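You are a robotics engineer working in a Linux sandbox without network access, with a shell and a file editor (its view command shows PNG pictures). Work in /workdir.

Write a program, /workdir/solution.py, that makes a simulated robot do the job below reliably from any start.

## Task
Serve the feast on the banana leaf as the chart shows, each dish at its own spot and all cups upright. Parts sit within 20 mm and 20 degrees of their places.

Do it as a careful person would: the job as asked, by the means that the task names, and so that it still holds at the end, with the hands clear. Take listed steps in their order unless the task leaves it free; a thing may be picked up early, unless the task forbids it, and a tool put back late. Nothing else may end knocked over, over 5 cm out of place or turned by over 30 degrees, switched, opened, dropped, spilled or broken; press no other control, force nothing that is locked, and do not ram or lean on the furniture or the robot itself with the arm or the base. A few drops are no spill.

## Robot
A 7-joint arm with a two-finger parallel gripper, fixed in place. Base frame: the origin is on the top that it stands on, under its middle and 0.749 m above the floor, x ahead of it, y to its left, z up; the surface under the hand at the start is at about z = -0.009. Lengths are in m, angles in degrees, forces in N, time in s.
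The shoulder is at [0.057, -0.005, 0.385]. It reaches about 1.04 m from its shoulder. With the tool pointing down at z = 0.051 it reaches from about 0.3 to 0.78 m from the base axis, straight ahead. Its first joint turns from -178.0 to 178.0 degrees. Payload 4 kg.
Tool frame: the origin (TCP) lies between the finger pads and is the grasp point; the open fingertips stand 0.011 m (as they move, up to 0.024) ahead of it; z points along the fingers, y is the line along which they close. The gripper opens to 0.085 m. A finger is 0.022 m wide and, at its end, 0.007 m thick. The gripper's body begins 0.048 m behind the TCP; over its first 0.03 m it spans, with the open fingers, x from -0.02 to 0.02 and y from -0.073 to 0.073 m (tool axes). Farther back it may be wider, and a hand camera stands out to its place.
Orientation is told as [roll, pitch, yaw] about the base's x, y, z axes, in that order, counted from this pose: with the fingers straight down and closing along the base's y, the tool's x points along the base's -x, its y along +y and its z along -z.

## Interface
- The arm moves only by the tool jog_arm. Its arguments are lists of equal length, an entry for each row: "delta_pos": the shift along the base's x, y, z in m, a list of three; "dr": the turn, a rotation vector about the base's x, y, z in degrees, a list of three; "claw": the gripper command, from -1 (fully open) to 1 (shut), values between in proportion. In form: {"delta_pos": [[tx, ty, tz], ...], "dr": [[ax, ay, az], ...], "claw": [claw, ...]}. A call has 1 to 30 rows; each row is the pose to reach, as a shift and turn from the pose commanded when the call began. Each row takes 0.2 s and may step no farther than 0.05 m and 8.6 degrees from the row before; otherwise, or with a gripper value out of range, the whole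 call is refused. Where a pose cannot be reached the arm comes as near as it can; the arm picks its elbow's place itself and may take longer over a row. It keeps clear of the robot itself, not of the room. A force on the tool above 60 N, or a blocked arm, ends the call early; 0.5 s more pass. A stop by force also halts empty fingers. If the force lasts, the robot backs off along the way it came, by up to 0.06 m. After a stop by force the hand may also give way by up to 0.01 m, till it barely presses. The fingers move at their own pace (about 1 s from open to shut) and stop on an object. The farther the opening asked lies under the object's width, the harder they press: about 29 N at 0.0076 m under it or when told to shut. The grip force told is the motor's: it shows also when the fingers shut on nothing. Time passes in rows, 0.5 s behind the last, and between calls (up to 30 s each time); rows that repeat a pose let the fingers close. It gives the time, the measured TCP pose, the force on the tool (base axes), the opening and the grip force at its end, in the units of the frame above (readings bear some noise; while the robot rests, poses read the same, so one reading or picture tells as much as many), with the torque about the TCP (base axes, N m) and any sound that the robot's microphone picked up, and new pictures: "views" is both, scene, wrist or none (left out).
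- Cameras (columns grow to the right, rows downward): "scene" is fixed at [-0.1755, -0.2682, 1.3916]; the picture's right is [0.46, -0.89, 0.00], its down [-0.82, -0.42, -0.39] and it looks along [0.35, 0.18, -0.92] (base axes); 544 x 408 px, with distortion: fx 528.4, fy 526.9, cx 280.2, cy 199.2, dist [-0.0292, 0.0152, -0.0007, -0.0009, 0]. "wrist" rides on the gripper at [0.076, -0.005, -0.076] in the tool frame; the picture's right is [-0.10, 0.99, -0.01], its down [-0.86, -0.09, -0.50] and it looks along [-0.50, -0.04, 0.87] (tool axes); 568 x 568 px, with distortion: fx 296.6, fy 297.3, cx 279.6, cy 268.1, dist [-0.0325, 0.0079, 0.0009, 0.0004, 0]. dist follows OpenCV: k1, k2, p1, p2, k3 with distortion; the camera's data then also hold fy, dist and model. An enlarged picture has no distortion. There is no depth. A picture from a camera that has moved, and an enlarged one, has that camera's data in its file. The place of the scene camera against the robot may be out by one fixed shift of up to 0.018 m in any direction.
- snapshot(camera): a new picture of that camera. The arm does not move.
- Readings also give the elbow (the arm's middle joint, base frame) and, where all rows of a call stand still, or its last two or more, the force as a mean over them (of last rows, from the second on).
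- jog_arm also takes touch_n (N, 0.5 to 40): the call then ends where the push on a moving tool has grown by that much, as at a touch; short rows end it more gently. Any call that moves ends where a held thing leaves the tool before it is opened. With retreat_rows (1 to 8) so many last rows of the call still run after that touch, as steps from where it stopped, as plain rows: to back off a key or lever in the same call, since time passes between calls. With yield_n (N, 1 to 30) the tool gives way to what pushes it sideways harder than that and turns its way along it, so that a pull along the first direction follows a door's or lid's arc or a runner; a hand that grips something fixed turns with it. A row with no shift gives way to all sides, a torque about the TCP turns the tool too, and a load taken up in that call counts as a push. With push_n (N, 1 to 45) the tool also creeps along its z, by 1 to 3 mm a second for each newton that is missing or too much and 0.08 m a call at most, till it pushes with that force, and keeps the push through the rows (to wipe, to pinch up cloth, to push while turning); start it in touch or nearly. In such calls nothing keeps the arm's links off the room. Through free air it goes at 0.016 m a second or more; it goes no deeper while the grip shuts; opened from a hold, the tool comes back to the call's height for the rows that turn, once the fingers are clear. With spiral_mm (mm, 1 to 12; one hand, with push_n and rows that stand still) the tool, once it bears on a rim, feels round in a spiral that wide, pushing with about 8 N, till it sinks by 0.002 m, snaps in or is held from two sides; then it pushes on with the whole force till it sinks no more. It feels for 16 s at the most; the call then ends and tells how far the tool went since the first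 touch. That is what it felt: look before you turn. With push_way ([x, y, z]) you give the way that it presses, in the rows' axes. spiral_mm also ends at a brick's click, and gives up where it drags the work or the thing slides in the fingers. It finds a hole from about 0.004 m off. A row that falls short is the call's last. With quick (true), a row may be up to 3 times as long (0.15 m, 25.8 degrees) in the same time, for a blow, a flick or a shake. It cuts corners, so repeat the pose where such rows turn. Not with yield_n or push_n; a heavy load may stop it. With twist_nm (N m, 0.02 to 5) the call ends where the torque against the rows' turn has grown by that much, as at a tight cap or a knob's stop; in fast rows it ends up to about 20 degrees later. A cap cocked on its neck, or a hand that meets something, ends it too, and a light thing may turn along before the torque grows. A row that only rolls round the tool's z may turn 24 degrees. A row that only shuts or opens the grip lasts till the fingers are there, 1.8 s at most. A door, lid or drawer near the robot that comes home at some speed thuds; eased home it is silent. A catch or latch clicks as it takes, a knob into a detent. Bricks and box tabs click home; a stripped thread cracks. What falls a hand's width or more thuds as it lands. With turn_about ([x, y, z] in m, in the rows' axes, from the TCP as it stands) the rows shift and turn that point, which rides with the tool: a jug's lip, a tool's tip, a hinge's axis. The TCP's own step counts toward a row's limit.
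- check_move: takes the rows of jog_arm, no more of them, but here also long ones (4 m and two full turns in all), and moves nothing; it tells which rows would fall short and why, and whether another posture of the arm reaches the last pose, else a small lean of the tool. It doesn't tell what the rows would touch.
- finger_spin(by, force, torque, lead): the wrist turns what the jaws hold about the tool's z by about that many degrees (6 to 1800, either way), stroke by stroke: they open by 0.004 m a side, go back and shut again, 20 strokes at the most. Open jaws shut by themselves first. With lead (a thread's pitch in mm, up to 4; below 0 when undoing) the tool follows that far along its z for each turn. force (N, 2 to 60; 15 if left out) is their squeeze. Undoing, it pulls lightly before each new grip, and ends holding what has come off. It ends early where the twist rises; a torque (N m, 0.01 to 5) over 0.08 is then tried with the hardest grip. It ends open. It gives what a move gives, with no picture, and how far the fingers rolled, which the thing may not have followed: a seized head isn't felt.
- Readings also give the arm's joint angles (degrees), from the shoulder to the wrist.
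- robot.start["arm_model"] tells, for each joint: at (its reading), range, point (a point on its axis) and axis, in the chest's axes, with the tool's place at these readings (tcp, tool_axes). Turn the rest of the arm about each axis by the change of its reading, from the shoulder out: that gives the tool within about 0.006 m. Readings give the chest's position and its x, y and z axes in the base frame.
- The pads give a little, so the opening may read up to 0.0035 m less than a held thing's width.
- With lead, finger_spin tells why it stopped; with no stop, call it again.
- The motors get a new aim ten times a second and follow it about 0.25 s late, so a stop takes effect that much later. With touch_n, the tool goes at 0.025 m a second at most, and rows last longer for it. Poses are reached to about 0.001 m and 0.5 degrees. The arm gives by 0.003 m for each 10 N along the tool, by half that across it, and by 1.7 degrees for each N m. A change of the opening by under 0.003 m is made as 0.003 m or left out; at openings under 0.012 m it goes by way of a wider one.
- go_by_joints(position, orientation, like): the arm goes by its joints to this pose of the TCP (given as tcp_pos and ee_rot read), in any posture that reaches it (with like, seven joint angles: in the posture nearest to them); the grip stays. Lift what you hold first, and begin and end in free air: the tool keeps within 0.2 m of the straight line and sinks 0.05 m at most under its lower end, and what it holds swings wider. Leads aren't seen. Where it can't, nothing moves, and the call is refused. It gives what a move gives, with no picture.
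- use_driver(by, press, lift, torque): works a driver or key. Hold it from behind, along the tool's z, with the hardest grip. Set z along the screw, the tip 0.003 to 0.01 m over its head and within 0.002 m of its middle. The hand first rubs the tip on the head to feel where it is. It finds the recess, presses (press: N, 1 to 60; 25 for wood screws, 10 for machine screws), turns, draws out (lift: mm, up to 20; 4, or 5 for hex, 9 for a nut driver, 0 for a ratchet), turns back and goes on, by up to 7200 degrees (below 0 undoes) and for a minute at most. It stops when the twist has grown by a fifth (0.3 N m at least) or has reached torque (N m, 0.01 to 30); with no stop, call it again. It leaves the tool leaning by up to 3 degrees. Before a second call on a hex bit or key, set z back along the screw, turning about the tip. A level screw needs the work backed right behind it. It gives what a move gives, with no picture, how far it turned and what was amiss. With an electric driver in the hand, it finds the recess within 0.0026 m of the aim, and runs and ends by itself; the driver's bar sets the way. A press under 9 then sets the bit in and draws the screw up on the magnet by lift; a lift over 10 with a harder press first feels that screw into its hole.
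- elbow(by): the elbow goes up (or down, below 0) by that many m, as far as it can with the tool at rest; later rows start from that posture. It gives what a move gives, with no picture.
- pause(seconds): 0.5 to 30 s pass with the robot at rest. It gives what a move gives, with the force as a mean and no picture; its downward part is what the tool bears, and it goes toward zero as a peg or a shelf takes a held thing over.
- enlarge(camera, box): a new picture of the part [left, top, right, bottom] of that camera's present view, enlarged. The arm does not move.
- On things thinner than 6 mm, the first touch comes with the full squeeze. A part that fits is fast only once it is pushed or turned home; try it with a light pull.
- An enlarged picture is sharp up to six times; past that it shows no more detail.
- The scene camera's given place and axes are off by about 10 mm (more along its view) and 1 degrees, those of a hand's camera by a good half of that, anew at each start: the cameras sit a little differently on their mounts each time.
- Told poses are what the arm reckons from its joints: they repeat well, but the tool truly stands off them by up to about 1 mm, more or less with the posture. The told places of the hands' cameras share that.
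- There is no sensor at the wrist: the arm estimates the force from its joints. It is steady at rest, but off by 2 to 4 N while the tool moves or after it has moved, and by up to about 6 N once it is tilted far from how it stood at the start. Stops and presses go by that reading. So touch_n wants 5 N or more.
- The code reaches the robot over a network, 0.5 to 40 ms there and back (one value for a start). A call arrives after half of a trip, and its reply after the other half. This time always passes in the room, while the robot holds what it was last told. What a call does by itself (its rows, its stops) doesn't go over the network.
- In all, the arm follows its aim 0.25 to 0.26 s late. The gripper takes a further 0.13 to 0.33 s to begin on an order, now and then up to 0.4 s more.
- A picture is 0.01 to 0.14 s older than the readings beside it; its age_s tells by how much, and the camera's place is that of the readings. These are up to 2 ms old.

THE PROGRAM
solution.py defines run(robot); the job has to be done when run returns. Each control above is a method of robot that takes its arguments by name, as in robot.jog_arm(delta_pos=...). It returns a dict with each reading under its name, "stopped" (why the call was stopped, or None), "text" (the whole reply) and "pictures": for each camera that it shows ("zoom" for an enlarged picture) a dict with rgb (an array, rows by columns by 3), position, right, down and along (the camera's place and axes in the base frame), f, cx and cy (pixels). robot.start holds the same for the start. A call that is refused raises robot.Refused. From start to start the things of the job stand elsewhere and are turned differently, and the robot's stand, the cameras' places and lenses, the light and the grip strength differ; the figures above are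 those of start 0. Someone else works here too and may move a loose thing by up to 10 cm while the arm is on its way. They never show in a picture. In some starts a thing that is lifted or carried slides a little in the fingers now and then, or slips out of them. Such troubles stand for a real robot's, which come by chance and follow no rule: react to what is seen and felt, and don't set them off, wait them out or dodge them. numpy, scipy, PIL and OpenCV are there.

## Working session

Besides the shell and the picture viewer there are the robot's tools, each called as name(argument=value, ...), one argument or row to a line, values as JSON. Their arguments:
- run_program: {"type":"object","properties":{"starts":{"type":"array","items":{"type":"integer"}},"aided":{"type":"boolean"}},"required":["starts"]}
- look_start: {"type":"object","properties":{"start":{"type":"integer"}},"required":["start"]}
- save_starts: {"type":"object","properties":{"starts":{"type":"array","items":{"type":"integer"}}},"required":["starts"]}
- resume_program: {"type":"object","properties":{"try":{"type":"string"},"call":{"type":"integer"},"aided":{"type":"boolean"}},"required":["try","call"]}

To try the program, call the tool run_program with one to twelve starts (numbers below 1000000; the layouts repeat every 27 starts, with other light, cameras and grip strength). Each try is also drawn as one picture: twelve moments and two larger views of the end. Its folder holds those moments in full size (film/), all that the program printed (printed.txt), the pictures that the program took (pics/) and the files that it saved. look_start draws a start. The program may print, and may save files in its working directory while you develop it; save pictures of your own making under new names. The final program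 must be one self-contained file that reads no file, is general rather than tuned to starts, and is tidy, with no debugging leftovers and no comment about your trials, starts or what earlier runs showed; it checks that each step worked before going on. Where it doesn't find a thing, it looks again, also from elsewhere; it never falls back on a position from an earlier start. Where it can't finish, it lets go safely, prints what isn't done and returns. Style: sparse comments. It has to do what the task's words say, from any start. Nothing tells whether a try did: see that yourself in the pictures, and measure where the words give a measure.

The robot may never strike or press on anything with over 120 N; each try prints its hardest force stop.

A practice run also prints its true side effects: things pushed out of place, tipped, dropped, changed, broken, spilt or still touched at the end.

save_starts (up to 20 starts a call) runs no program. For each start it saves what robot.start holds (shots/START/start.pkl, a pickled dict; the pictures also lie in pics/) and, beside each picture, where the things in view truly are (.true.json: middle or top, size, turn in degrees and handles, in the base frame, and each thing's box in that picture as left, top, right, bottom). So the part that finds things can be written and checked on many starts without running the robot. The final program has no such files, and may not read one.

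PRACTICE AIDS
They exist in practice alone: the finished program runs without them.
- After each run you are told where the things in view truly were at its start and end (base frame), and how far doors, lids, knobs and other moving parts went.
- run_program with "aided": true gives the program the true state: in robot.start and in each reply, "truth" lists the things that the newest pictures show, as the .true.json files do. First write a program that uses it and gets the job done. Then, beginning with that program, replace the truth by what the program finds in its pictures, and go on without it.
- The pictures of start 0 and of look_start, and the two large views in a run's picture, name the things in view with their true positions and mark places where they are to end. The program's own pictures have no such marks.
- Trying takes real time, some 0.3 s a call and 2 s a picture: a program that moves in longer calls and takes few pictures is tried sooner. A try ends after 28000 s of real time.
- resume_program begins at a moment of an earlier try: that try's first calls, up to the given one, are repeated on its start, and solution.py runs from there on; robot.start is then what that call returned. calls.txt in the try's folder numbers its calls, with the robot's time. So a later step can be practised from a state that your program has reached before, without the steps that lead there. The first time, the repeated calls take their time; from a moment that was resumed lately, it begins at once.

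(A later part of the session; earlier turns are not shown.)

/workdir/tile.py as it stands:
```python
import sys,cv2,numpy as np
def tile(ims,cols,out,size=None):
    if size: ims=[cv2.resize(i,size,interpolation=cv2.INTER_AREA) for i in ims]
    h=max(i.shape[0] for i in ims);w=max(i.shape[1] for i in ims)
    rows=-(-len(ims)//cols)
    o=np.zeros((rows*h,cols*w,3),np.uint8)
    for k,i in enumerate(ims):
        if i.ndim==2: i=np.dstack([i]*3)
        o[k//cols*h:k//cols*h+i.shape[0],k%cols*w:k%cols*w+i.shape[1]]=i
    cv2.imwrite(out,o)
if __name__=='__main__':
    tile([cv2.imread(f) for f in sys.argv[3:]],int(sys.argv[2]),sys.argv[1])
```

```bash
cd /workdir; cat > tmp/a.py <<'E'
import pickle,json,cv2,numpy as np
np.set_printoptions(precision=3,suppress=True,linewidth=250)
for s in (0,27,54,1,28,55,13,40,9,36,24,51,20,100001):
    T=json.load(open(f'shots/{s}/pics/000_scene.true.json'))['things']
    d=pickle.load(open(f'shots/{s}/start.pkl','rb'))
    print(s,d['tcp_pos'],d['pictures']['scene']['position'],T[0]['size'],[(t['centre']) for t in T[:2]],[(t['name'][:6],t['tilt']) for t in T if t['tilt']>10],d['pictures']['wrist']['f'])
for s in range(27):
    T=json.load(open(f'shots/{s}/pics/000_scene.true.json'))['things']
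    for t in T:
        c=t['centre'];r=np.hypot(c[0]-.06,c[1])
        if r<0.215 or r>0.7: print(s,t['name'],c,round(r,3))
d=pickle.load(open(f'shots/0/start.pkl','rb'))
from scipy.spatial.transform import Rotation as Rot
for s in (0,3):
    m=pickle.load(open(f'shots/{s}/start.pkl','rb'))['arm_model']
    P=np.array(m['point']);A=np.array(m['axis']);t=np.array(m['tcp']);R=np.array(m['tool_axes']).T
    for i in range(7):
        Q=Rot.from_rotvec(A[i]*np.radians(-m['at'][i])).as_matrix()
        P[i+1:]=(P[i+1:]-P[i])@Q.T+P[i];A[i+1:]=A[i+1:]@Q.T;t=Q@(t-P[i])+P[i];R=Q@R
    print(P,A,t,R)
E
python3 tmp/a.py
```

```text
0 [0.5435, -0.0042, 0.2845] [-0.175 -0.268  1.392] [0.051, 0.051, 0.03] [[0.361, -0.402, 0.018], [0.334, 0.279, 0.018]] [] 296.6
27 [0.3868, -0.3227, 0.3012] [-0.142 -0.56   0.886] [0.051, 0.051, 0.03] [[0.361, -0.402, 0.018], [0.334, 0.279, 0.018]] [] 310.6
54 [0.5305, 0.0831, 0.3073] [0.001 0.551 0.861] [0.051, 0.051, 0.03] [[0.361, -0.402, 0.018], [0.334, 0.279, 0.018]] [] 254.4
1 [0.4519, 0.1172, 0.3382] [-0.131  0.138  1.392] [0.049, 0.049, 0.029] [[0.257, -0.3, 0.023], [0.415, 0.243, 0.025]] [('milk p', 89)] 266.3
28 [0.5442, -0.1132, 0.2755] [-0.04  -0.033  1.049] [0.049, 0.049, 0.029] [[0.257, -0.3, 0.023], [0.415, 0.243, 0.025]] [('milk p', 89)] 270.9
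55 [0.5372, 0.0823, 0.2792] [-0.015 -0.002  1.061] [0.049, 0.049, 0.029] [[0.257, -0.3, 0.023], [0.415, 0.243, 0.025]] [('milk p', 89)] 277.4
13 [0.2449, -0.3618, 0.3369] [ 0.353 -0.361  1.105] [0.051, 0.051, 0.03] [[0.285, 0.352, 0.018], [0.216, 0.194, 0.018]] [] 293.7
40 [0.5377, 0.1862, 0.2601] [-1.091  0.558  0.554] [0.051, 0.051, 0.03] [[0.285, 0.352, 0.018], [0.216, 0.194, 0.018]] [] 305.7
9 [0.3607, 0.2415, 0.3039] [-0.131  0.537  0.823] [0.052, 0.052, 0.031] [[0.347, 0.29, 0.025], [0.214, 0.187, 0.025]] [('milk p', 89)] 298.8
36 [0.517, 0.1345, 0.2856] [-0.05  -0.074  1.122] [0.052, 0.052, 0.031] [[0.347, 0.29, 0.025], [0.214, 0.187, 0.025]] [('milk p', 89), ('small ', 15)] 251.1
24 [0.4209, 0.1902, 0.2491] [-0.165  0.657  0.804] [0.049, 0.049, 0.029] [[0.446, 0.41, 0.017], [0.266, -0.231, 0.017]] [('jagger', 89), ('red ri', 14), ('small ', 14)] 309.6
51 [0.4456, 0.1915, 0.2525] [-0.194  0.966  1.026] [0.049, 0.049, 0.029] [[0.446, 0.41, 0.017], [0.266, -0.231, 0.017]] [('jagger', 89), ('red ri', 15), ('small ', 15)] 238.0
20 [0.4785, 0.2996, 0.307] [-0.041 -0.299  1.347] [0.047, 0.047, 0.028] [[0.224, 0.432, 0.024], [0.115, 0.418, 0.024]] [('red ri', 15)] 256.8
100001 [0.5387, -0.0689, 0.2581] [ 0.03  -0.015  1.062] [0.047, 0.047, 0.028] [[0.224, 0.432, 0.024], [0.115, 0.418, 0.024]] [] 300.5
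1 milk payasam tumbler [0.116, -0.165, 0.019] 0.174
6 pumpkin curry cup [0.048, -0.175, 0.019] 0.175
7 beetroot relish cup [0.232, -0.06, 0.022] 0.182
7 avial cup [0.169, -0.122, 0.02] 0.164
7 pumpkin curry cup [0.781, 0.135, 0.02] 0.734
7 lime pickle cup [0.728, 0.262, 0.017] 0.718
7 jaggery payasam tumbler [0.858, 0.163, 0.034] 0.814
8 beetroot relish cup [0.198, -0.064, 0.02] 0.152
8 pumpkin curry cup [0.402, 0.657, 0.02] 0.741
8 ginger pickle cup [0.232, 0.692, 0.017] 0.713
8 jaggery payasam tumbler [0.448, 0.608, 0.033] 0.721
8 small pappadam [0.155, 0.131, 0.014] 0.162
10 pumpkin curry cup [0.199, -0.144, 0.017] 0.2
10 milk payasam tumbler [0.266, -0.046, 0.03] 0.211
11 avial cup [0.443, 0.609, 0.017] 0.719
11 ginger pickle cup [0.195, 0.705, 0.003] 0.718
11 jaggery payasam tumbler [0.557, 0.621, 0.03] 0.795
11 rice fritter [0.498, 0.688, 0.016] 0.816
13 avial cup [0.772, -0.059, 0.018] 0.714
13 ginger pickle cup [0.806, -0.185, 0.015] 0.769
13 mango pickle cup [0.157, 0.094, 0.015] 0.135
13 milk payasam tumbler [0.856, -0.099, 0.031] 0.802
13 red rice mound [0.736, -0.229, 0.021] 0.714
13 small pappadam [0.886, -0.238, 0.001] 0.86
14 avial cup [0.224, 0.009, 0.019] 0.164
15 avial cup [0.263, -0.07, 0.019] 0.215
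18 thoran cup [0.319, 0.664, 0.023] 0.713
18 curd relish cup [0.179, 0.071, 0.023] 0.139
18 mango pickle cup [0.257, -0.001, 0.02] 0.197
18 red rice mound [0.432, 0.596, 0.026] 0.703
24 pumpkin curry cup [0.208, -0.144, 0.017] 0.206
[[ 0.06   0.    -0.128]
 [ 0.06  -0.005  0.   ]
 [ 0.06  -0.012  0.21 ]
 [ 0.06  -0.005  0.421]
 [ 0.06   0.001  0.629]
 [ 0.06   0.001  0.735]
 [ 0.06   0.001  0.903]] [[ 0.  0.  1.]
 [ 0.  1.  0.]
 [-0. -0. -1.]
 [-0.  1.  0.]
 [-0.  0. -1.]
 [-0.  1.  0.]
 [-0.  0. -1.]] [0.06  0.001 1.045] [[-1.  0.  0.]
 [-0. -1. -0.]
 [ 0. -0.  1.]]
[[ 0.06   0.    -0.128]
 [ 0.06  -0.005 -0.   ]
 [ 0.06  -0.012  0.21 ]
 [ 0.06  -0.005  0.421]
 [ 0.06   0.001  0.629]
 [ 0.06   0.001  0.735]
 [ 0.06   0.001  0.903]] [[ 0.  0.  1.]
 [ 0.  1.  0.]
 [ 0. -0. -1.]
 [ 0.  1.  0.]
 [-0. -0. -1.]
 [ 0.  1.  0.]
 [ 0.  0. -1.]] [0.06  0.001 1.045] [[-1. -0. -0.]
 [ 0. -1. -0.]
 [-0. -0.  1.]]
```

```bash
cd /workdir
mkdir -p exp; cat > exp/base.py <<'E'
import numpy as np, pickle, time
from scipy.spatial.transform import Rotation as Rot
R0=np.diag([-1.,1,-1])
AX=np.array([0.06,0.])
def rot(e): return Rot.from_euler('xyz',e,degrees=True).as_matrix()@R0
def rz(a): return Rot.from_euler('z',a,degrees=True).as_matrix()
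def az(p): return np.degrees(np.arctan2(p[1],p[0]-0.06))
def ori(yaw,tilt=0,toward=0):
    a=np.radians(toward)
    return Rot.from_rotvec(np.radians(tilt)*np.array([np.sin(a),-np.cos(a),0])).as_matrix()@rz(yaw)@R0
class Arm:
    def __init__(s,robot):
        s.robot=robot;s.r=robot.start;s.sync();s.claw=-1
    def sync(s):
        s.P=np.array(s.r['tcp_pos']);s.R=rot(s.r['ee_rot'])
    def go(s,p=None,R=None,w=None,step=0.045,hold=0,**kw):
        p=s.P if p is None else np.array(p,float);R=s.R if R is None else R
        if w is not None: s.claw=float(np.clip(1-2*w/0.085,-1,1))
        rv=Rot.from_matrix(R@s.R.T).as_rotvec(degrees=True)
        n=int(max(np.linalg.norm(p-s.P)/step,np.linalg.norm(rv)/8))+1
        k=np.r_[np.arange(1,n+1)/n,np.ones(hold)]
        s.r=s.robot.jog_arm(delta_pos=[((p-s.P)*a).tolist() for a in k],dr=[(rv*a).tolist() for a in k],claw=[s.claw]*len(k),**kw)
        s.P,s.R=p,R
        if s.r['stopped'] or np.linalg.norm(s.P-s.r['tcp_pos'])>0.004:
            print('STOP',s.r['stopped'],'|',s.r['text'].split('\n')[0],np.round(p-s.r['tcp_pos'],4));s.sync()
        return s.r
    def joints(s,p,R,like):
        e=Rot.from_matrix(R@R0).as_euler('xyz',degrees=True)
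        s.r=s.robot.go_by_joints(position=list(map(float,p)),orientation=e.tolist(),like=list(map(float,like)))
        s.P,s.R=np.array(p),R
        return s.r
    def show(s,tag):
        r=s.r;print(tag,r['t'],np.round(1000*(r['tcp_pos']-s.P),1),'F',r['ft_force'],'w',r['gripper_width'],r['gripper_force'],np.round(r['joint angles']).astype(int).tolist(),{k:v for k,v in r.items() if 'sound' in k})
E
cat > exp/e1.py <<'E'
def run(robot):
    A=Arm(robot);T=robot.start['truth']
    A.go([0.38,0,0.40])
    t0=time.time()
    print(A.joints([0.38,0,0.3],ori(180),[0,10,0,110,0,60,0])['text'])
    for i in (0,8,9,11,13,14,15):
        t=T[i];c=np.array(t['centre']);D=t['size'][0];z0,z1=t['foot_top_z']
        print('==',t['name'],D,time.time()-t0)
        a=az(c);R=ori(a+180)
        if i==14: R=ori(a+90+180)
        if i==11: R=ori(a+90+180)
        if i==15: R=ori(-22+270)
        A.go([A.P[0],A.P[1],0.2]);A.go([c[0],c[1],0.2],R)
        r=A.go([c[0],c[1],0.10],hold=2,views='wrist');A.show('above')
        c=np.array(r['truth'][i]['centre'])
        tip=0.011+np.sqrt(.0575**2-(D/2-.0057)**2)-.044
        z=z0+tip+(0.004 if i>10 else 0.3*(z1-z0))
        A.go([c[0],c[1],0.10],w=D+0.016,hold=3);A.show('pre')
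        A.go([c[0],c[1],z],step=0.02,views='wrist');A.show('down')
        robot.enlarge(camera='wrist',box=[140,180,420,460])
        for d in (0.004,0,-0.004,-0.008):
            A.go(w=D+d);A.show('ask %.4f'%(D+d))
        A.go([c[0],c[1],z+0.06],step=0.02,views='wrist');A.show('up');print(A.r['truth'][i])
        A.go([c[0],c[1],z+0.012],step=0.02);A.show('near')
        A.go([c[0],c[1],z-0.006],step=0.002,touch_n=6);A.show('touch');print(A.r['text'][:200] if i==0 else '')
        A.go(w=D+0.012);A.show('open')
        A.go([c[0],c[1],0.1],views='wrist');A.show('up');print(A.r['truth'][i])
E
cat exp/base.py exp/e1.py > solution.py
```

```text
(no output)
```

run_program(
  starts=[0],
  aided=true,
)

```text
start 0: the program ran to its end; ended at 154 s after 107 calls; force stops 0; side effects: none; picture: runs/006_start0/film.png
truly, at the start (base frame, m): thoran cup middle [0.361, -0.402, 0.018], turned -25.0 degrees; curd relish cup middle [0.334, 0.279, 0.018], turned 165.0 degrees; beetroot relish cup middle [0.418, 0.195, 0.018], turned 64.0 degrees; avial cup middle [0.307, 0.215, 0.018], turned 159.0 degrees; fried bean cup middle [0.261, -0.225, 0.02], turned 45.0 degrees; pumpkin curry cup middle [0.561, -0.325, 0.018], turned 74.0 degrees; ginger pickle cup middle [0.446, -0.408, 0.015], turned 33.0 degrees; mango pickle cup middle [0.335, -0.301, 0.015], turned -33.0 degrees; lime pickle cup middle [0.194, 0.327, 0.015], turned 23.0 degrees; jaggery payasam tumbler middle [0.482, 0.395, 0.031], turned -11.0 degrees; milk payasam tumbler middle [0.473, -0.502, 0.031], turned -56.0 degrees; red rice mound middle [0.359, 0.076, 0.023], turned 17.0 degrees; red rice mound middle [0.459, 0.268, 0.021], turned 72.0 degrees; small pappadam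 middle [0.237, -0.491, 0.012], turned 124.0 degrees; rice fritter middle [0.455, 0.081, 0.019], turned 75.0 degrees; jaggery banana chunk middle [0.357, 0.137, 0.014], turned -22.0 degrees
truly, at the end (base frame, m): thoran cup middle [0.362, -0.402, 0.018], turned -25.0 degrees; curd relish cup middle [0.334, 0.279, 0.018], turned 165.0 degrees; beetroot relish cup middle [0.418, 0.195, 0.018], turned 64.0 degrees; avial cup middle [0.307, 0.215, 0.018], turned 159.0 degrees; fried bean cup middle [0.261, -0.225, 0.02], turned 45.0 degrees; pumpkin curry cup middle [0.561, -0.325, 0.018], turned 74.0 degrees; ginger pickle cup middle [0.446, -0.408, 0.015], turned 33.0 degrees; mango pickle cup middle [0.335, -0.301, 0.015], turned -33.0 degrees; lime pickle cup middle [0.194, 0.327, 0.015], turned 23.0 degrees; jaggery payasam tumbler middle [0.482, 0.395, 0.031], turned -11.0 degrees; milk payasam tumbler middle [0.473, -0.502, 0.031], turned -56.0 degrees; red rice mound middle [0.359, 0.075, 0.023], turned 17.0 degrees; small pappadam middle [0.238, -0.492, 0.012], turned 124.0 degrees; rice fritter middle [0.455, 0.08, 0.019], turned 75.0 degrees; jaggery banana chunk middle [0.358, 0.137, 0.014], turned -22.0 degrees; jaggery banana chunk middle [0.172, -0.302, 0.012], turned -80.0 degrees
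entre': [0.455, 0.08, 0.078], 'size': [0.04, 0.04, 0.028], 'yaw': 75.0, 'tilt': 0, 'foot_top_z': [0.064, 0.092]}
near 130.6 [-0.4  0.6 -0.6] F [-0.1, -1.0, 3.0] w 0.0344 4.6 [-8, 55, -28, 114, 59, 27, 36] {}
STOP stopped in row 10: the force on the tool changed by as much as was asked; the commanded pose now lies on the row's line, as far along as the tool got | t: 133.1 [ 0.0006 -0.0005 -0.0067]
touch 133.1 [0. 0. 0.] F [-1.0, -0.5, 1.6] w 0.0344 4.8 [-7, 56, -26, 114, 61, 25, 34] {}

open 134.4 [ 0.1 -0.2 -0.2] F [-0.3, -1.8, 0.6] w 0.0524 0.1 [-7, 56, -26, 114, 61, 25, 34] {}
up 135.3 [ 0.1 -0.8  0.3] F [-0.6, -1.2, 1.3] w 0.0524 0.0 [-13, 48, -36, 114, 52, 34, 43] {}
{'name': 'rice fritter', 'centre': [0.455, 0.08, 0.019], 'size': [0.04, 0.04, 0.028], 'yaw': 75.0, 'tilt': 0, 'foot_top_z': [0.005, 0.033]}
== jaggery banana chunk 0.02 108.07213926315308
above 139.5 [-0.3 -0.6 -0.4] F [-0.9, -0.7, 1.7] w 0.0524 0.0 [9, 40, -20, 129, 47, 18, -3] {}
pre 141.4 [-0.3 -0.6 -0.4] F [-1.0, -0.7, 1.7] w 0.0364 0.0 [9, 40, -20, 129, 47, 18, -3] {}
down 142.7 [-0.1 -1.  -0.4] F [-1.2, -2.7, 1.5] w 0.0364 0.0 [23, 50, -2, 129, 54, 2, -10] {}
ask 0.0240 143.9 [ 0.1 -0.8 -0.3] F [-1.0, -0.6, 1.3] w 0.0235 0.1 [23, 50, -2, 129, 54, 2, -10] {}
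ask 0.0200 145.1 [ 0.1 -0.8 -0.3] F [-1.0, -0.6, 1.4] w 0.0199 1.1 [23, 50, -2, 129, 54, 2, -10] {}
ask 0.0160 146.0 [ 0.1 -0.8 -0.3] F [-1.1, -0.6, 1.6] w 0.0196 10.7 [23, 50, -2, 129, 54, 2, -10] {}
ask 0.0120 147.1 [ 0.1 -0.8 -0.3] F [-1.0, -0.6, 1.5] w 0.0193 28.8 [23, 50, -2, 129, 54, 2, -10] {}
up 148.4 [ 0.4 -0.7  0.1] F [-1.5, -2.4, 0.5] w 0.0193 29.0 [10, 41, -19, 129, 48, 17, -4] {}
{'name': 'jaggery banana chunk', 'centre': [0.358, 0.137, 0.074], 'size': [0.02, 0.02, 0.018], 'yaw': -22.0, 'tilt': 0, 'foot_top_z': [0.065, 0.083]}
near 149.6 [ 0.4 -0.2 -0.9] F [-1.2, -1.4, 2.5] w 0.0193 28.8 [20, 48, -6, 129, 53, 5, -9] {}
STOP stopped in row 8: the force on the tool changed by as much as was asked; the commanded pose now lies on the row's line, as far along as the tool got | t: 151.8 [-0.0003  0.0005 -0.0059]
touch 151.8 [0. 0. 0.] F [-0.7, -1.5, 3.1] w 0.0193 29.1 [23, 50, -2, 129, 54, 2, -10] {}

open 152.9 [0. 0. 0.] F [-0.9, -1.4, 2.8] w 0.0319 0.0 [23, 50, -2, 129, 54, 2, -10] {}
up 153.8 [-0.4 -0.1  0.2] F [0.0, 1.4, 0.0] w 0.0319 0.1 [9, 40, -21, 129, 47, 18, -3] {}
{'name': 'jaggery banana chunk', 'centre': [0.358, 0.137, 0.014], 'size': [0.02, 0.02, 0.018], 'yaw': -22.0, 'tilt': 0, 'foot_top_z': [0.005, 0.023]}
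```

```bash
cd /workdir; d=$(ls -d runs/* | tail -1); echo $d; cat $d/printed.txt | cut -c1-220; ls $d/pics | grep png | tr '\n' ' '
```

```text
runs/006_start0
t: 10.5
tcp_pos: [0.3801, -0.0003, 0.3004]
ee_rot: [-0.3, -0.1, 180.0]
ft_force: [-0.8, -1.6, 0.5]
ft_torque: [0.23, 0.06, 0.09]
gripper_width: 0.0851
gripper_force: 0.0
joint angles: [-3.9, 9.7, -3.8, 117.5, 0.5, 52.9, -0.2]
elbow: [0.1301, -0.01, 0.7999]
chest position: [-0.0002, 0.0001, 0.3847]
chest axes: [[1.0, 0.0, 0.0], [0.0, 1.0, 0.0], [0.0, 0.0, 1.0]]
== thoran cup 0.051 3.7304165363311768
above 15.5 [-0.7  0.3 -0.5] F [-0.8, -0.6, 0.7] w 0.0851 0.0 [-47, 49, 10, 95, -13, 37, 11] {}
pre 17.2 [-0.7  0.3 -0.5] F [-0.8, -0.6, 0.7] w 0.0672 0.0 [-47, 49, 10, 95, -13, 37, 11] {}
down 18.6 [0.1 0.3 0. ] F [-0.6, -0.3, 1.9] w 0.0672 0.1 [-48, 56, 8, 95, -14, 30, 12] {}
ask 0.0550 19.5 [ 0.2  0.4 -0.1] F [-0.5, -0.3, 1.8] w 0.0552 0.0 [-48, 56, 8, 95, -14, 30, 12] {}
ask 0.0510 20.4 [ 0.2  0.4 -0.1] F [-0.5, -0.2, 1.8] w 0.0512 0.0 [-48, 56, 8, 95, -14, 30, 12] {}
ask 0.0470 21.3 [0.2 0.4 0.1] F [-0.6, -0.1, 2.2] w 0.0504 17.7 [-48, 56, 9, 95, -14, 30, 12] {}
ask 0.0430 22.1 [0.2 0.4 0.1] F [-0.6, 0.0, 2.4] w 0.0504 18.3 [-48, 56, 9, 95, -14, 30, 12] {}
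up 23.4 [0.1 0.7 0.4] F [-2.1, -1.3, -0.3] w 0.0504 17.9 [-47, 50, 10, 95, -13, 36, 11] {}
{'name': 'thoran cup', 'centre': [0.361, -0.402, 0.078], 'size': [0.051, 0.051, 0.03], 'yaw': -25.0, 'tilt': 0, 'foot_top_z': [0.063, 0.093]}
near 24.5 [-0.1  0.2 -0.6] F [-0.4, -2.7, 2.1] w 0.0504 17.9 [-48, 55, 9, 95, -14, 31, 11] {}
STOP stopped in row 9: the force on the tool changed by as much as was asked; the commanded pose now lies on the row's line, as far along as the tool got | t: 26.9 [-0.0002  0.0002 -0.0061]
touch 26.9 [0. 0. 0.] F [0.5, -0.9, 1.8] w 0.0504 17.8 [-48, 56, 8, 95, -14, 30, 12] {}
t: 26.9
tcp_pos: [0.3612, -0.4022, 0.0331]
ee_rot: [0.2, -0.1, 126.7]
ft_force: [0.5, -0.9, 1.8]
ft_torque: [-0.03, 0.22, 0.23]
gripper_width: 0.0504
gripper_force: 17.8
joint angles: [-47.9, 56.5, 8.
open 28.0 [-0.1  0.  -0.1] F [0.6, -1.1, 1.4] w 0.0633 0.0 [-48, 56, 8, 95, -14, 30, 12] {}
up 28.9 [-0.5  1.   0.2] F [-0.1, -1.8, 0.9] w 0.0633 0.1 [-47, 49, 10, 96, -13, 37, 10] {}
{'name': 'thoran cup', 'centre': [0.362, -0.402, 0.018], 'size': [0.051, 0.051, 0.03], 'yaw': -25.0, 'tilt': 0, 'foot_top_z': [0.003, 0.033]}
== lime pickle cup 0.037 18.494033098220825
above 37.6 [0.2 0.9 0.5] F [-1.1, -1.1, 0.2] w 0.0633 0.0 [51, 42, -22, 124, 43, 22, -41] {}
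pre 39.3 [0.1 1.  0.5] F [-1.1, -1.2, 0.2] w 0.0532 0.1 [51, 42, -22, 124, 43, 22, -41] {}
down 40.6 [ 0.   0.  -0.4] F [0.3, -2.0, 2.2] w 0.0532 0.0 [61, 51, -8, 124, 49, 8, -48] {}
ask 0.0410 41.8 [0.1 0.4 0.2] F [0.2, -0.5, 1.6] w 0.0412 0.0 [61, 50, -8, 124, 49, 8, -48] {}
ask 0.0370 43.0 [0.1 0.4 0.1] F [0.2, -0.4, 1.6] w 0.0372 0.1 [61, 50, -8, 124, 49, 8, -48] {}
ask 0.0330 44.2 [0.1 0.4 0.3] F [0.2, -0.6, 2.0] w 0.0364 18.1 [61, 50, -8, 124, 49, 8, -48] {}
ask 0.0290 44.9 [0.1 0.4 0.3] F [0.2, -0.5, 1.9] w 0.0364 18.8 [61, 50, -8, 124, 49, 8, -48] {}
up 46.2 [-0.2  0.4  0.4] F [-0.2, -1.8, -0.8] w 0.0364 17.8 [52, 42, -21, 124, 43, 20, -42] {}
{'name': 'lime pickle cup', 'centre': [0.194, 0.327, 0.075], 'size': [0.037, 0.037, 0.024], 'yaw': 23.0, 'tilt': 0, 'foot_top_z': [0.063, 0.087]}
near 47.4 [ 0.1  0.8 -0.3] F [-1.0, -2.5, 0.8] w 0.0364 18.4 [60, 49, -11, 124, 48, 10, -46] {}
STOP stopped in row 8: the force on the tool changed by as much as was asked; the commanded pose now lies on the row's line, as far along as the tool got | t: 49.5 [ 0.0004 -0.0007 -0.0062]
touch 49.5 [0. 0. 0.] F [-1.6, -0.6, 1.7] w 0.0364 18.3 [61, 50, -8, 124, 48, 8, -47] {}

open 50.6 [ 0.  -0.1  0. ] F [-1.3, -0.5, 1.1] w 0.0493 0.0 [61, 50, -8, 124, 48, 8, -47] {}
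up 51.7 [ 0.3 -0.5  0.2] F [-1.1, -2.0, 0.2] w 0.0493 0.1 [52, 42, -22, 124, 42, 21, -40] {}
{'name': 'lime pickle cup', 'centre': [0.194, 0.327, 0.015], 'size': [0.037, 0.037, 0.024], 'yaw': 23.0, 'tilt': 0, 'foot_top_z': [0.003, 0.027]}
== jaggery payasam tumbler 0.047 34.4832546710968
above 56.4 [ 0.3 -0.6  0. ] F [-0.4, -2.6, 2.0] w 0.0493 0.1 [30, 59, -26, 76, 28, 51, -19] {}
pre 58.4 [ 0.3 -0.6  0. ] F [-0.4, -2.6, 2.0] w 0.0633 0.0 [30, 59, -26, 76, 28, 51, -19] {}
down 59.5 [ 0.5 -0.1  0. ] F [-0.7, -1.5, 3.1] w 0.0633 0.0 [31, 64, -23, 76, 30, 46, -20] {}
ask 0.0510 60.6 [ 0.4 -0.1 -0.2] F [-0.8, -1.4, 3.0] w 0.0512 0.1 [31, 64, -23, 76, 30, 46, -20] {}
ask 0.0470 61.8 [ 0.4 -0.1 -0.2] F [-0.8, -1.4, 3.0] w 0.0473 0.0 [31, 64, -23, 76, 30, 46, -20] {}
ask 0.0430 63.0 [ 0.4 -0.1 -0.1] F [-0.9, -1.4, 3.1] w 0.0456 18.0 [31, 64, -23, 76, 30, 46, -20] {}
ask 0.0390 63.8 [ 0.4 -0.1 -0.1] F [-0.8, -1.3, 3.5] w 0.0456 18.2 [31, 64, -23, 76, 30, 46, -20] {}
up 65.1 [0.2 0.  0.2] F [-1.2, -2.7, -0.3] w 0.0456 18.2 [30, 59, -26, 76, 29, 52, -20] {}
{'name': 'jaggery payasam tumbler', 'centre': [0.482, 0.395, 0.091], 'size': [0.047, 0.047, 0.056], 'yaw': -11.0, 'tilt': 0, 'foot_top_z': [0.062, 0.119]}
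near 66.2 [ 0.4  0.1 -0.5] F [-0.3, -2.2, 1.7] w 0.0456 18.5 [31, 63, -24, 76, 30, 47, -20] {}
STOP stopped in row 9: the force on the tool changed by as much as was asked; the commanded pose now lies on the row's line, as far along as the tool got | t: 68.5 [-0.0008 -0.0003 -0.0059]
touch 68.5 [0. 0. 0.] F [-0.9, -1.5, 2.6] w 0.0456 18.3 [31, 64, -24, 76, 30, 46, -20] {}

open 69.6 [-0.4 -0.2 -0.1] F [-0.7, -2.3, 1.7] w 0.0588 0.1 [31, 64, -24, 76, 30, 46, -20] {}
up 70.5 [-0.6 -0.4  0.4] F [-0.6, -2.3, 1.4] w 0.0588 0.0 [30, 59, -25, 76, 28, 51, -19] {}
{'name': 'jaggery payasam tumbler', 'centre': [0.482, 0.395, 0.031], 'size': [0.047, 0.047, 0.056], 'yaw': -11.0, 'tilt': 0, 'foot_top_z': [0.003, 0.059]}
== red rice mound 0.056 51.65260028839111
above 75.3 [-0.7 -0.3 -0.5] F [0.0, -2.6, 1.1] w 0.0588 0.1 [-6, 41, -27, 132, 61, 20, 30] {}
pre 77.0 [-0.6 -0.4  0.4] F [0.2, -3.2, 1.7] w 0.0717 0.0 [-6, 41, -27, 132, 61, 20, 30] {}
down 78.6 [-0.3 -0.2  0. ] F [-1.3, -1.6, 1.4] w 0.0717 0.1 [24, 51, 13, 133, 76, -11, 14] {}
ask 0.0600 79.7 [-0.3 -0.3  0.1] F [-1.3, -1.6, 1.4] w 0.0596 0.0 [24, 51, 13, 133, 75, -11, 14] {}
ask 0.0560 80.9 [-0.2 -0.3  0.1] F [-1.0, -1.5, 1.4] w 0.056 0.5 [24, 51, 13, 133, 75, -11, 14] {}
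ask 0.0520 82.2 [-0.2 -0.3  0.4] F [-1.6, -1.7, 1.7] w 0.0543 5.5 [24, 51, 13, 133, 75, -11, 14] {}
ask 0.0480 83.6 [-0.3 -0.3  0.8] F [-0.7, -1.6, 3.4] w 0.0532 12.7 [24, 51, 13, 133, 76, -10, 14] {}
up 85.1 [-0.5 -0.2 -0.2] F [0.8, -2.7, -0.5] w 0.0532 12.6 [-4, 43, -24, 132, 66, 18, 24] {}
{'name': 'red rice mound', 'centre': [0.359, 0.075, 0.082], 'size': [0.056, 0.056, 0.037], 'yaw': 17.0, 'tilt': 0, 'foot_top_z': [0.064, 0.101]}
near 86.4 [-0.5 -0.3 -0.7] F [-1.1, -1.1, 0.1] w 0.0532 12.9 [19, 48, 7, 133, 79, -6, 10] {}
STOP stopped in row 8: the force on the tool changed by as much as was asked; the commanded pose now lies on the row's line, as far along as the tool got | t: 88.5 [ 0.0009  0.001  -0.0068]
touch 88.5 [0. 0. 0.] F [0.1, -1.5, 3.6] w 0.0532 12.4 [23, 51, 13, 133, 74, -11, 16] {}

open 89.6 [ 0.8  0.4 -0.3] F [-1.5, 0.1, 2.7] w 0.068 0.1 [23, 51, 12, 133, 74, -10, 15] {}
up 91.3 [0.2 0.1 0.4] F [-0.7, -2.8, 0.6] w 0.068 0.1 [-7, 42, -28, 132, 62, 21, 28] {}
{'name': 'red rice mound', 'centre': [0.359, 0.075, 0.023], 'size': [0.056, 0.056, 0.037], 'yaw': 17.0, 'tilt': 0, 'foot_top_z': [0.005, 0.042]}
== small pappadam 0.058 70.75816941261292
above 98.8 [ 0.4  0.5 -0.5] F [-1.3, -0.5, 1.3] w 0.068 0.0 [-72, 50, -3, 90, 4, 39, -3] {}
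pre 100.3 [ 0.   0.3 -0.2] F [-1.0, -1.0, 1.1] w 0.0739 0.1 [-72, 50, -3, 90, 4, 40, -2] {}
down 101.7 [ 0.3  0.5 -0.2] F [-1.2, -2.1, 2.8] w 0.0739 0.0 [-72, 59, -2, 90, 3, 32, -2] {}
ask 0.0620 102.8 [ 0.3  0.9 -0.4] F [-1.1, -2.6, 2.6] w 0.0619 0.0 [-72, 59, -2, 90, 3, 32, -2] {}
ask 0.0580 104.0 [ 0.3  0.9 -0.4] F [-1.1, -2.5, 2.7] w 0.058 0.1 [-72, 59, -2, 90, 3, 32, -2] {}
ask 0.0540 105.2 [ 0.3  0.8 -0.2] F [-1.1, -2.6, 2.7] w 0.0552 1.6 [-72, 59, -2, 90, 3, 32, -2] {}
ask 0.0500 106.4 [0.3 0.8 0.3] F [-1.3, -2.2, 4.0] w 0.0532 9.9 [-72, 59, -2, 90, 3, 32, -2] {}
up 107.7 [ 0.2  0.8 -0.1] F [-0.4, -0.7, 1.4] w 0.0532 9.7 [-72, 52, -4, 90, 4, 38, -3] {}
{'name': 'small pappadam', 'centre': [0.238, -0.491, 0.072], 'size': [0.058, 0.058, 0.019], 'yaw': 124.0, 'tilt': 0, 'foot_top_z': [0.062, 0.081]}
near 108.8 [0.3 0.7 0.4] F [0.4, -0.6, 1.2] w 0.0532 9.6 [-72, 57, -3, 90, 4, 33, -3] {}
STOP stopped in row 10: the force on the tool changed by as much as was asked; the commanded pose now lies on the row's line, as far along as the tool got | t: 111.2 [-0.0008 -0.0003 -0.0064]
touch 111.2 [0. 0. 0.] F [-1.3, -2.0, 1.9] w 0.0532 9.3 [-72, 59, -3, 90, 4, 32, -3] {}

open 112.3 [0. 0. 0.] F [-1.3, -2.0, 1.5] w 0.07 0.0 [-72, 59, -3, 90, 4, 32, -3] {}
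up 113.4 [-0.9  0.1  0.2] F [-0.7, -0.7, 1.4] w 0.07 0.0 [-72, 50, -3, 90, 4, 39, -2] {}
{'name': 'small pappadam', 'centre': [0.238, -0.492, 0.012], 'size': [0.058, 0.058, 0.019], 'yaw': 124.0, 'tilt': 0, 'foot_top_z': [0.003, 0.022]}
== rice fritter 0.04 88.56838607788086
above 121.3 [-1.   0.1  0.2] F [-0.3, -1.3, 3.6] w 0.07 0.0 [-13, 48, -36, 114, 51, 34, 43] {}
pre 123.0 [-0.2  0.6  0.2] F [-0.4, -1.4, 3.2] w 0.056 0.0 [-13, 48, -36, 114, 51, 34, 43] {}
down 124.3 [-0.5  0.5 -0.2] F [-0.1, -2.1, 3.1] w 0.056 0.1 [-6, 56, -26, 114, 60, 25, 35] {}
ask 0.0440 125.5 [-0.5  0.4 -0.2] F [0.5, -1.7, 2.6] w 0.044 0.2 [-6, 56, -26, 114, 60, 25, 35] {}
ask 0.0400 126.4 [-0.4  0.4 -0.3] F [0.6, -1.7, 2.6] w 0.04 0.1 [-6, 56, -26, 114, 60, 25, 35] {}
ask 0.0360 127.3 [-0.5  0.4  0.1] F [0.4, -1.7, 3.4] w 0.0372 2.2 [-6, 56, -26, 114, 60, 25, 35] {}
ask 0.0320 128.2 [-0.6  0.6  0.6] F [0.3, -1.8, 4.2] w 0.0339 5.5 [-6, 56, -26, 114, 60, 25, 35] {}
up 129.5 [-0.2 -0.3 -0.1] F [-1.6, -1.8, 1.2] w 0.0344 4.5 [-12, 49, -34, 114, 52, 33, 42] {}
{'name': 'rice fritter', 'centre': [0.455, 0.08, 0.078], 'size': [0.04, 0.04, 0.028], 'yaw': 75.0, 'tilt': 0, 'foot_top_z': [0.064, 0.092]}
near 130.6 [-0.4  0.6 -0.6] F [-0.1, -1.0, 3.0] w 0.0344 4.6 [-8, 55, -28, 114, 59, 27, 36] {}
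STOP stopped in row 10: the force on the tool changed by as much as was asked; the commanded pose now lies on the row's line, as far along as the tool got | t: 133.1 [ 0.0006 -0.0005 -0.0067]
touch 133.1 [0. 0. 0.] F [-1.0, -0.5, 1.6] w 0.0344 4.8 [-7, 56, -26, 114, 61, 25, 34] {}

open 134.4 [ 0.1 -0.2 -0.2] F [-0.3, -1.8, 0.6] w 0.0524 0.1 [-7, 56, -26, 114, 61, 25, 34] {}
up 135.3 [ 0.1 -0.8  0.3] F [-0.6, -1.2, 1.3] w 0.0524 0.0 [-13, 48, -36, 114, 52, 34, 43] {}
{'name': 'rice fritter', 'centre': [0.455, 0.08, 0.019], 'size': [0.04, 0.04, 0.028], 'yaw': 75.0, 'tilt': 0, 'foot_top_z': [0.005, 0.033]}
== jaggery banana chunk 0.02 108.07213926315308
above 139.5 [-0.3 -0.6 -0.4] F [-0.9, -0.7, 1.7] w 0.0524 0.0 [9, 40, -20, 129, 47, 18, -3] {}
pre 141.4 [-0.3 -0.6 -0.4] F [-1.0, -0.7, 1.7] w 0.0364 0.0 [9, 40, -20, 129, 47, 18, -3] {}
down 142.7 [-0.1 -1.  -0.4] F [-1.2, -2.7, 1.5] w 0.0364 0.0 [23, 50, -2, 129, 54, 2, -10] {}
ask 0.0240 143.9 [ 0.1 -0.8 -0.3] F [-1.0, -0.6, 1.3] w 0.0235 0.1 [23, 50, -2, 129, 54, 2, -10] {}
ask 0.0200 145.1 [ 0.1 -0.8 -0.3] F [-1.0, -0.6, 1.4] w 0.0199 1.1 [23, 50, -2, 129, 54, 2, -10] {}
ask 0.0160 146.0 [ 0.1 -0.8 -0.3] F [-1.1, -0.6, 1.6] w 0.0196 10.7 [23, 50, -2, 129, 54, 2, -10] {}
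ask 0.0120 147.1 [ 0.1 -0.8 -0.3] F [-1.0, -0.6, 1.5] w 0.0193 28.8 [23, 50, -2, 129, 54, 2, -10] {}
up 148.4 [ 0.4 -0.7  0.1] F [-1.5, -2.4, 0.5] w 0.0193 29.0 [10, 41, -19, 129, 48, 17, -4] {}
{'name': 'jaggery banana chunk', 'centre': [0.358, 0.137, 0.074], 'size': [0.02, 0.02, 0.018], 'yaw': -22.0, 'tilt': 0, 'foot_top_z': [0.065, 0.083]}
near 149.6 [ 0.4 -0.2 -0.9] F [-1.2, -1.4, 2.5] w 0.0193 28.8 [20, 48, -6, 129, 53, 5, -9] {}
STOP stopped in row 8: the force on the tool changed by as much as was asked; the commanded pose now lies on the row's line, as far along as the tool got | t: 151.8 [-0.0003  0.0005 -0.0059]
touch 151.8 [0. 0. 0.] F [-0.7, -1.5, 3.1] w 0.0193 29.1 [23, 50, -2, 129, 54, 2, -10] {}

open 152.9 [0. 0. 0.] F [-0.9, -1.4, 2.8] w 0.0319 0.0 [23, 50, -2, 129, 54, 2, -10] {}
up 153.8 [-0.4 -0.1  0.2] F [0.0, 1.4, 0.0] w 0.0319 0.1 [9, 40, -21, 129, 47, 18, -3] {}
{'name': 'jaggery banana chunk', 'centre': [0.358, 0.137, 0.014], 'size': [0.02, 0.02, 0.018], 'yaw': -22.0, 'tilt': 0, 'foot_top_z': [0.005, 0.023]}
000_scene.png 000_wrist.png 006_wrist.png 009_wrist.png 010_zoom.png 016_wrist.png 021_wrist.png 025_wrist.png 027_wrist.png 029_zoom.png 034_wrist.png 039_wrist.png 043_wrist.png 046_wrist.png 047_zoom.png 053_wrist.png 058_wrist.png 061_wrist.png 064_wrist.png 065_zoom.png 071_wrist.png 076_wrist.png 080_wrist.png 083_wrist.png 084_zoom.png 090_wrist.png 095_wrist.png 099_wrist.png 101_wrist.png 102_zoom.png 108_wrist.png 113_wrist.png 116_wrist.png 119_wrist.png 120_zoom.png 125_wrist.png 130_wrist.png 
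```

```bash
cd /workdir; p=runs/006_start0/pics; python3 -c "
from tile import *
p='$p/'
tile([cv2.imread(p+f+'.png') for f in '006_wrist 009_wrist 010_zoom 016_wrist 029_zoom 047_zoom 065_zoom 084_zoom 102_zoom 120_zoom 125_wrist 043_wrist'.split()],4,'tmp/t.png',(420,420))"
```

```text
(no output)
```

View /workdir/tmp/t.png

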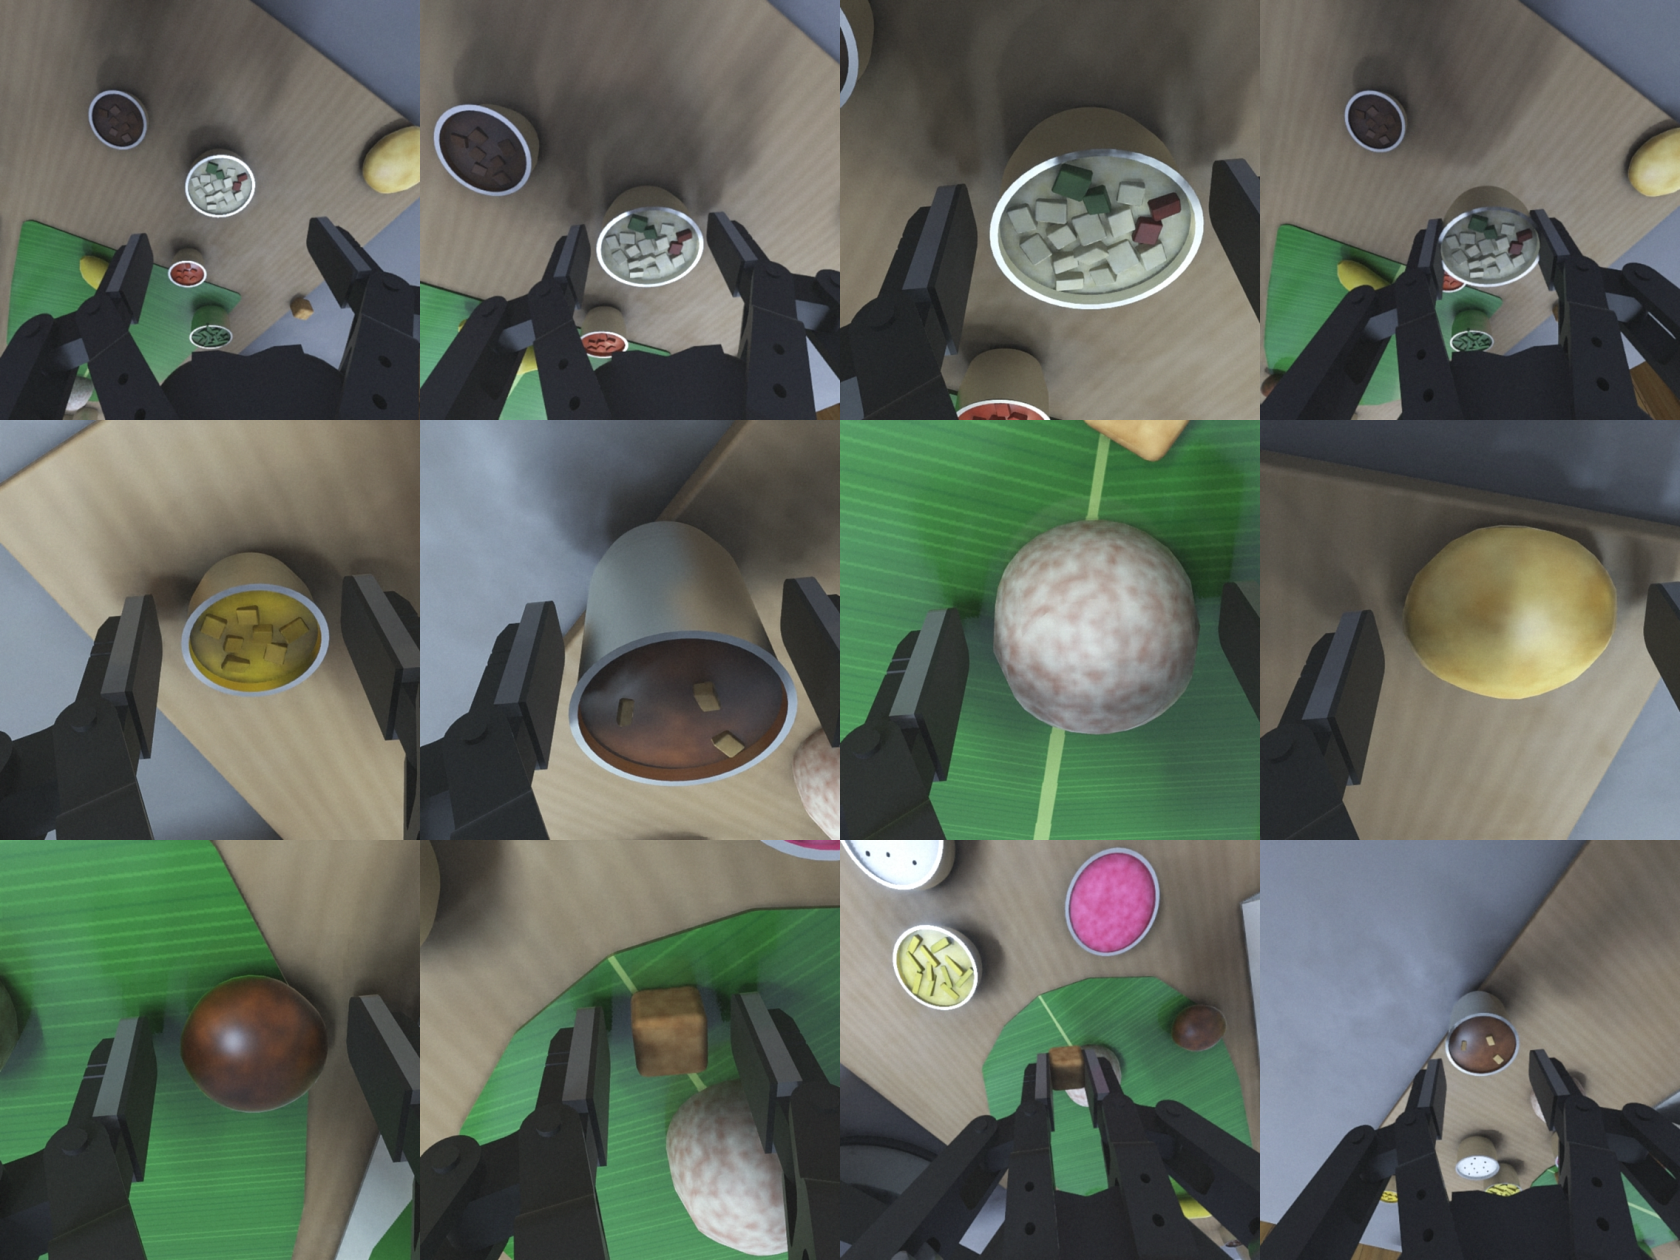

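```bash
cd /workdir
cat > exp/e2.py <<'E'
def run(robot):
    A=Arm(robot)
    a0=az(A.P)
    def pol(r,a,z): return [0.06+r*np.cos(np.radians(a)),r*np.sin(np.radians(a)),z]
    A.go(pol(0.33,a0,0.42))
    A.joints(pol(0.25,0,0.45),ori(180),[0,10,0,110,0,60,0])
    for a in (-45,0,45):
        A.go(pol(0.27,a,0.45),ori(a+180,15,a),hold=2,views='wrist');A.show('o')
    T=robot.start['truth']
    for r,a,z,w,t,to in [(0.3,-10,0.36,0,35,0),(0.3,-25,0.33,90,30,40),(0.3,10,0.33,-90,30,-40),(0.34,-10,0.3,-150,0,0),(0.34,-10,0.3,-20,10,0),(0.34,-10,0.3,150,0,0),(0.34,-10,0.3,0,50,0),(0.45,-50,0.3,90,40,90),(0.3,-20,0.35,0,0,0),(0.45,35,0.3,-90,40,-90),(0.33,45,0.3,0,0,0),(0.25,0,0.3,0,-10,0),(0.25,-60,0.3,0,-10,0)]:
        A.go(pol(r,a,z),ori(a+180+w,t,a+to),hold=2,views='wrist');A.show('v')
E
cat exp/base.py exp/e2.py > solution.py
```

```text
(no output)
```

run_program(
  starts=[27],
  aided=true,
)

```text
start 27: the program ran to its end; ended at 45 s after 18 calls; force stops 0; side effects: none; picture: runs/007_start27/film.png
truly, at the start (base frame, m): thoran cup middle [0.361, -0.402, 0.018], turned -25.0 degrees; curd relish cup middle [0.334, 0.279, 0.018], turned 165.0 degrees; beetroot relish cup middle [0.418, 0.195, 0.018], turned 64.0 degrees; avial cup middle [0.307, 0.215, 0.018], turned 159.0 degrees; fried bean cup middle [0.261, -0.225, 0.02], turned 45.0 degrees; pumpkin curry cup middle [0.561, -0.325, 0.018], turned 74.0 degrees; ginger pickle cup middle [0.446, -0.408, 0.015], turned 33.0 degrees; mango pickle cup middle [0.335, -0.301, 0.015], turned -33.0 degrees; jaggery payasam tumbler middle [0.482, 0.395, 0.031], turned -11.0 degrees; milk payasam tumbler middle [0.473, -0.502, 0.031], turned -56.0 degrees; red rice mound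 middle [0.359, 0.076, 0.023], turned 17.0 degrees; red rice mound middle [0.459, 0.268, 0.021], turned 72.0 degrees; small pappadam middle [0.237, -0.491, 0.012], turned 124.0 degrees; rice fritter middle [0.455, 0.081, 0.019], turned 75.0 degrees; jaggery banana chunk middle [0.357, 0.137, 0.014], turned -22.0 degrees; jaggery banana chunk middle [0.172, -0.302, 0.012], turned -80.0 degrees
truly, at the end (base frame, m): thoran cup middle [0.361, -0.402, 0.018], turned -25.0 degrees; curd relish cup middle [0.334, 0.279, 0.018], turned 165.0 degrees; beetroot relish cup middle [0.418, 0.195, 0.018], turned 64.0 degrees; avial cup middle [0.307, 0.215, 0.018], turned 159.0 degrees; fried bean cup middle [0.261, -0.225, 0.02], turned 45.0 degrees; pumpkin curry cup middle [0.561, -0.325, 0.018], turned 74.0 degrees; ginger pickle cup middle [0.446, -0.408, 0.015], turned 33.0 degrees; mango pickle cup middle [0.335, -0.301, 0.015], turned -33.0 degrees; lime pickle cup middle [0.194, 0.327, 0.015], turned 23.0 degrees; jaggery payasam tumbler middle [0.482, 0.395, 0.031], turned -11.0 degrees; milk payasam tumbler middle [0.473, -0.502, 0.031], turned -56.0 degrees; red rice mound middle [0.359, 0.076, 0.023], turned 17.0 degrees; red rice mound middle [0.459, 0.268, 0.021], turned 72.0 degrees; small pappadam middle [0.237, -0.491, 0.012], turned 124.0 degrees; rice fritter middle [0.455, 0.081, 0.019], turned 75.0 degrees; jaggery banana chunk middle [0.357, 0.137, 0.014], turned -22.0 degrees
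o 11.2 [-0.5 -0.2  0.3] F [0.1, 0.5, 2.0] w 0.0853 0.0 [-18, -19, 18, 114, 8, 69, -11] {}
o 13.3 [ 0.1  0.9 -0.1] F [-0.2, -0.4, 1.6] w 0.0853 0.1 [0, -17, 0, 114, 0, 68, 0] {}
o 15.4 [-0.3 -0.  -0.2] F [0.3, 0.2, 1.8] w 0.0853 0.0 [18, -18, -17, 114, -8, 69, 12] {}
v 18.0 [-0.8 -0.3  0.4] F [1.1, 1.0, 1.3] w 0.0853 0.0 [-8, -20, 2, 142, 1, 23, -1] {}
v 21.0 [-0.1 -0.6 -0.3] F [1.2, 0.4, 2.1] w 0.0853 0.2 [44, -34, 67, 136, 22, 35, 75] {}
STOP None | t: 22.5 [ 0.0181  0.1386 -0.0004]
v 22.5 [0. 0. 0.] F [0.8, 1.8, 1.6] w 0.0853 0.0 [24, -24, 48, 145, 2, 21, 56] {}
v 27.9 [0.1 0.8 0. ] F [0.4, 0.8, 1.3] w 0.0853 0.1 [112, -49, 82, 116, 50, 78, 153] {}
v 30.1 [-0.8  1.7 -0.6] F [-1.4, 0.4, 1.2] w 0.0853 0.0 [128, -79, 53, 120, 64, 117, 175] {}
v 30.8 [-1.5  2.3 -0.5] F [-1.1, 0.1, 0.9] w 0.0853 0.0 [129, -79, 53, 120, 64, 117, 176] {}
v 35.4 [-0.5  1.9  0.4] F [1.3, 0.1, 3.0] w 0.0853 0.1 [123, -90, 26, 145, 72, 117, 66] {}
STOP None | t: 38.1 [-0.0063 -0.0485 -0.0005]
v 38.1 [0. 0. 0.] F [1.0, 0.8, 0.9] w 0.0853 0.1 [90, -96, 44, 95, 68, 118, 175] {}
STOP None | t: 38.9 [-0.014   0.192   0.0496]
v 38.9 [0. 0. 0.] F [0.4, 0.6, 0.8] w 0.0853 0.1 [90, -96, 44, 95, 67, 118, 175] {}
STOP None | t: 42.4 [0.0169 0.1152 0.0002]
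v 42.4 [0. 0. 0.] F [0.7, 0.3, 1.2] w 0.0853 0.0 [174, -66, 80, 110, 69, 117, 175] {}
STOP None | t: 43.1 [-0.116   0.091   0.0015]
v 43.1 [0. 0. 0.] F [0.4, -0.2, 1.1] w 0.0853 0.0 [174, -66, 79, 111, 69, 117, 175] {}
STOP None | t: 43.9 [-0.0986 -0.1416  0.0015]
v 43.9 [0. 0. 0.] F [0.4, 0.2, 1.3] w 0.0853 0.0 [173, -66, 79, 111, 69, 117, 176] {}
STOP None | t: 45.2 [-0.1547 -0.2519  0.0011]
v 45.2 [0. 0. 0.] F [-0.4, 0.3, 1.1] w 0.0853 0.0 [153, -71, 55, 130, 56, 118, 175] {}
```

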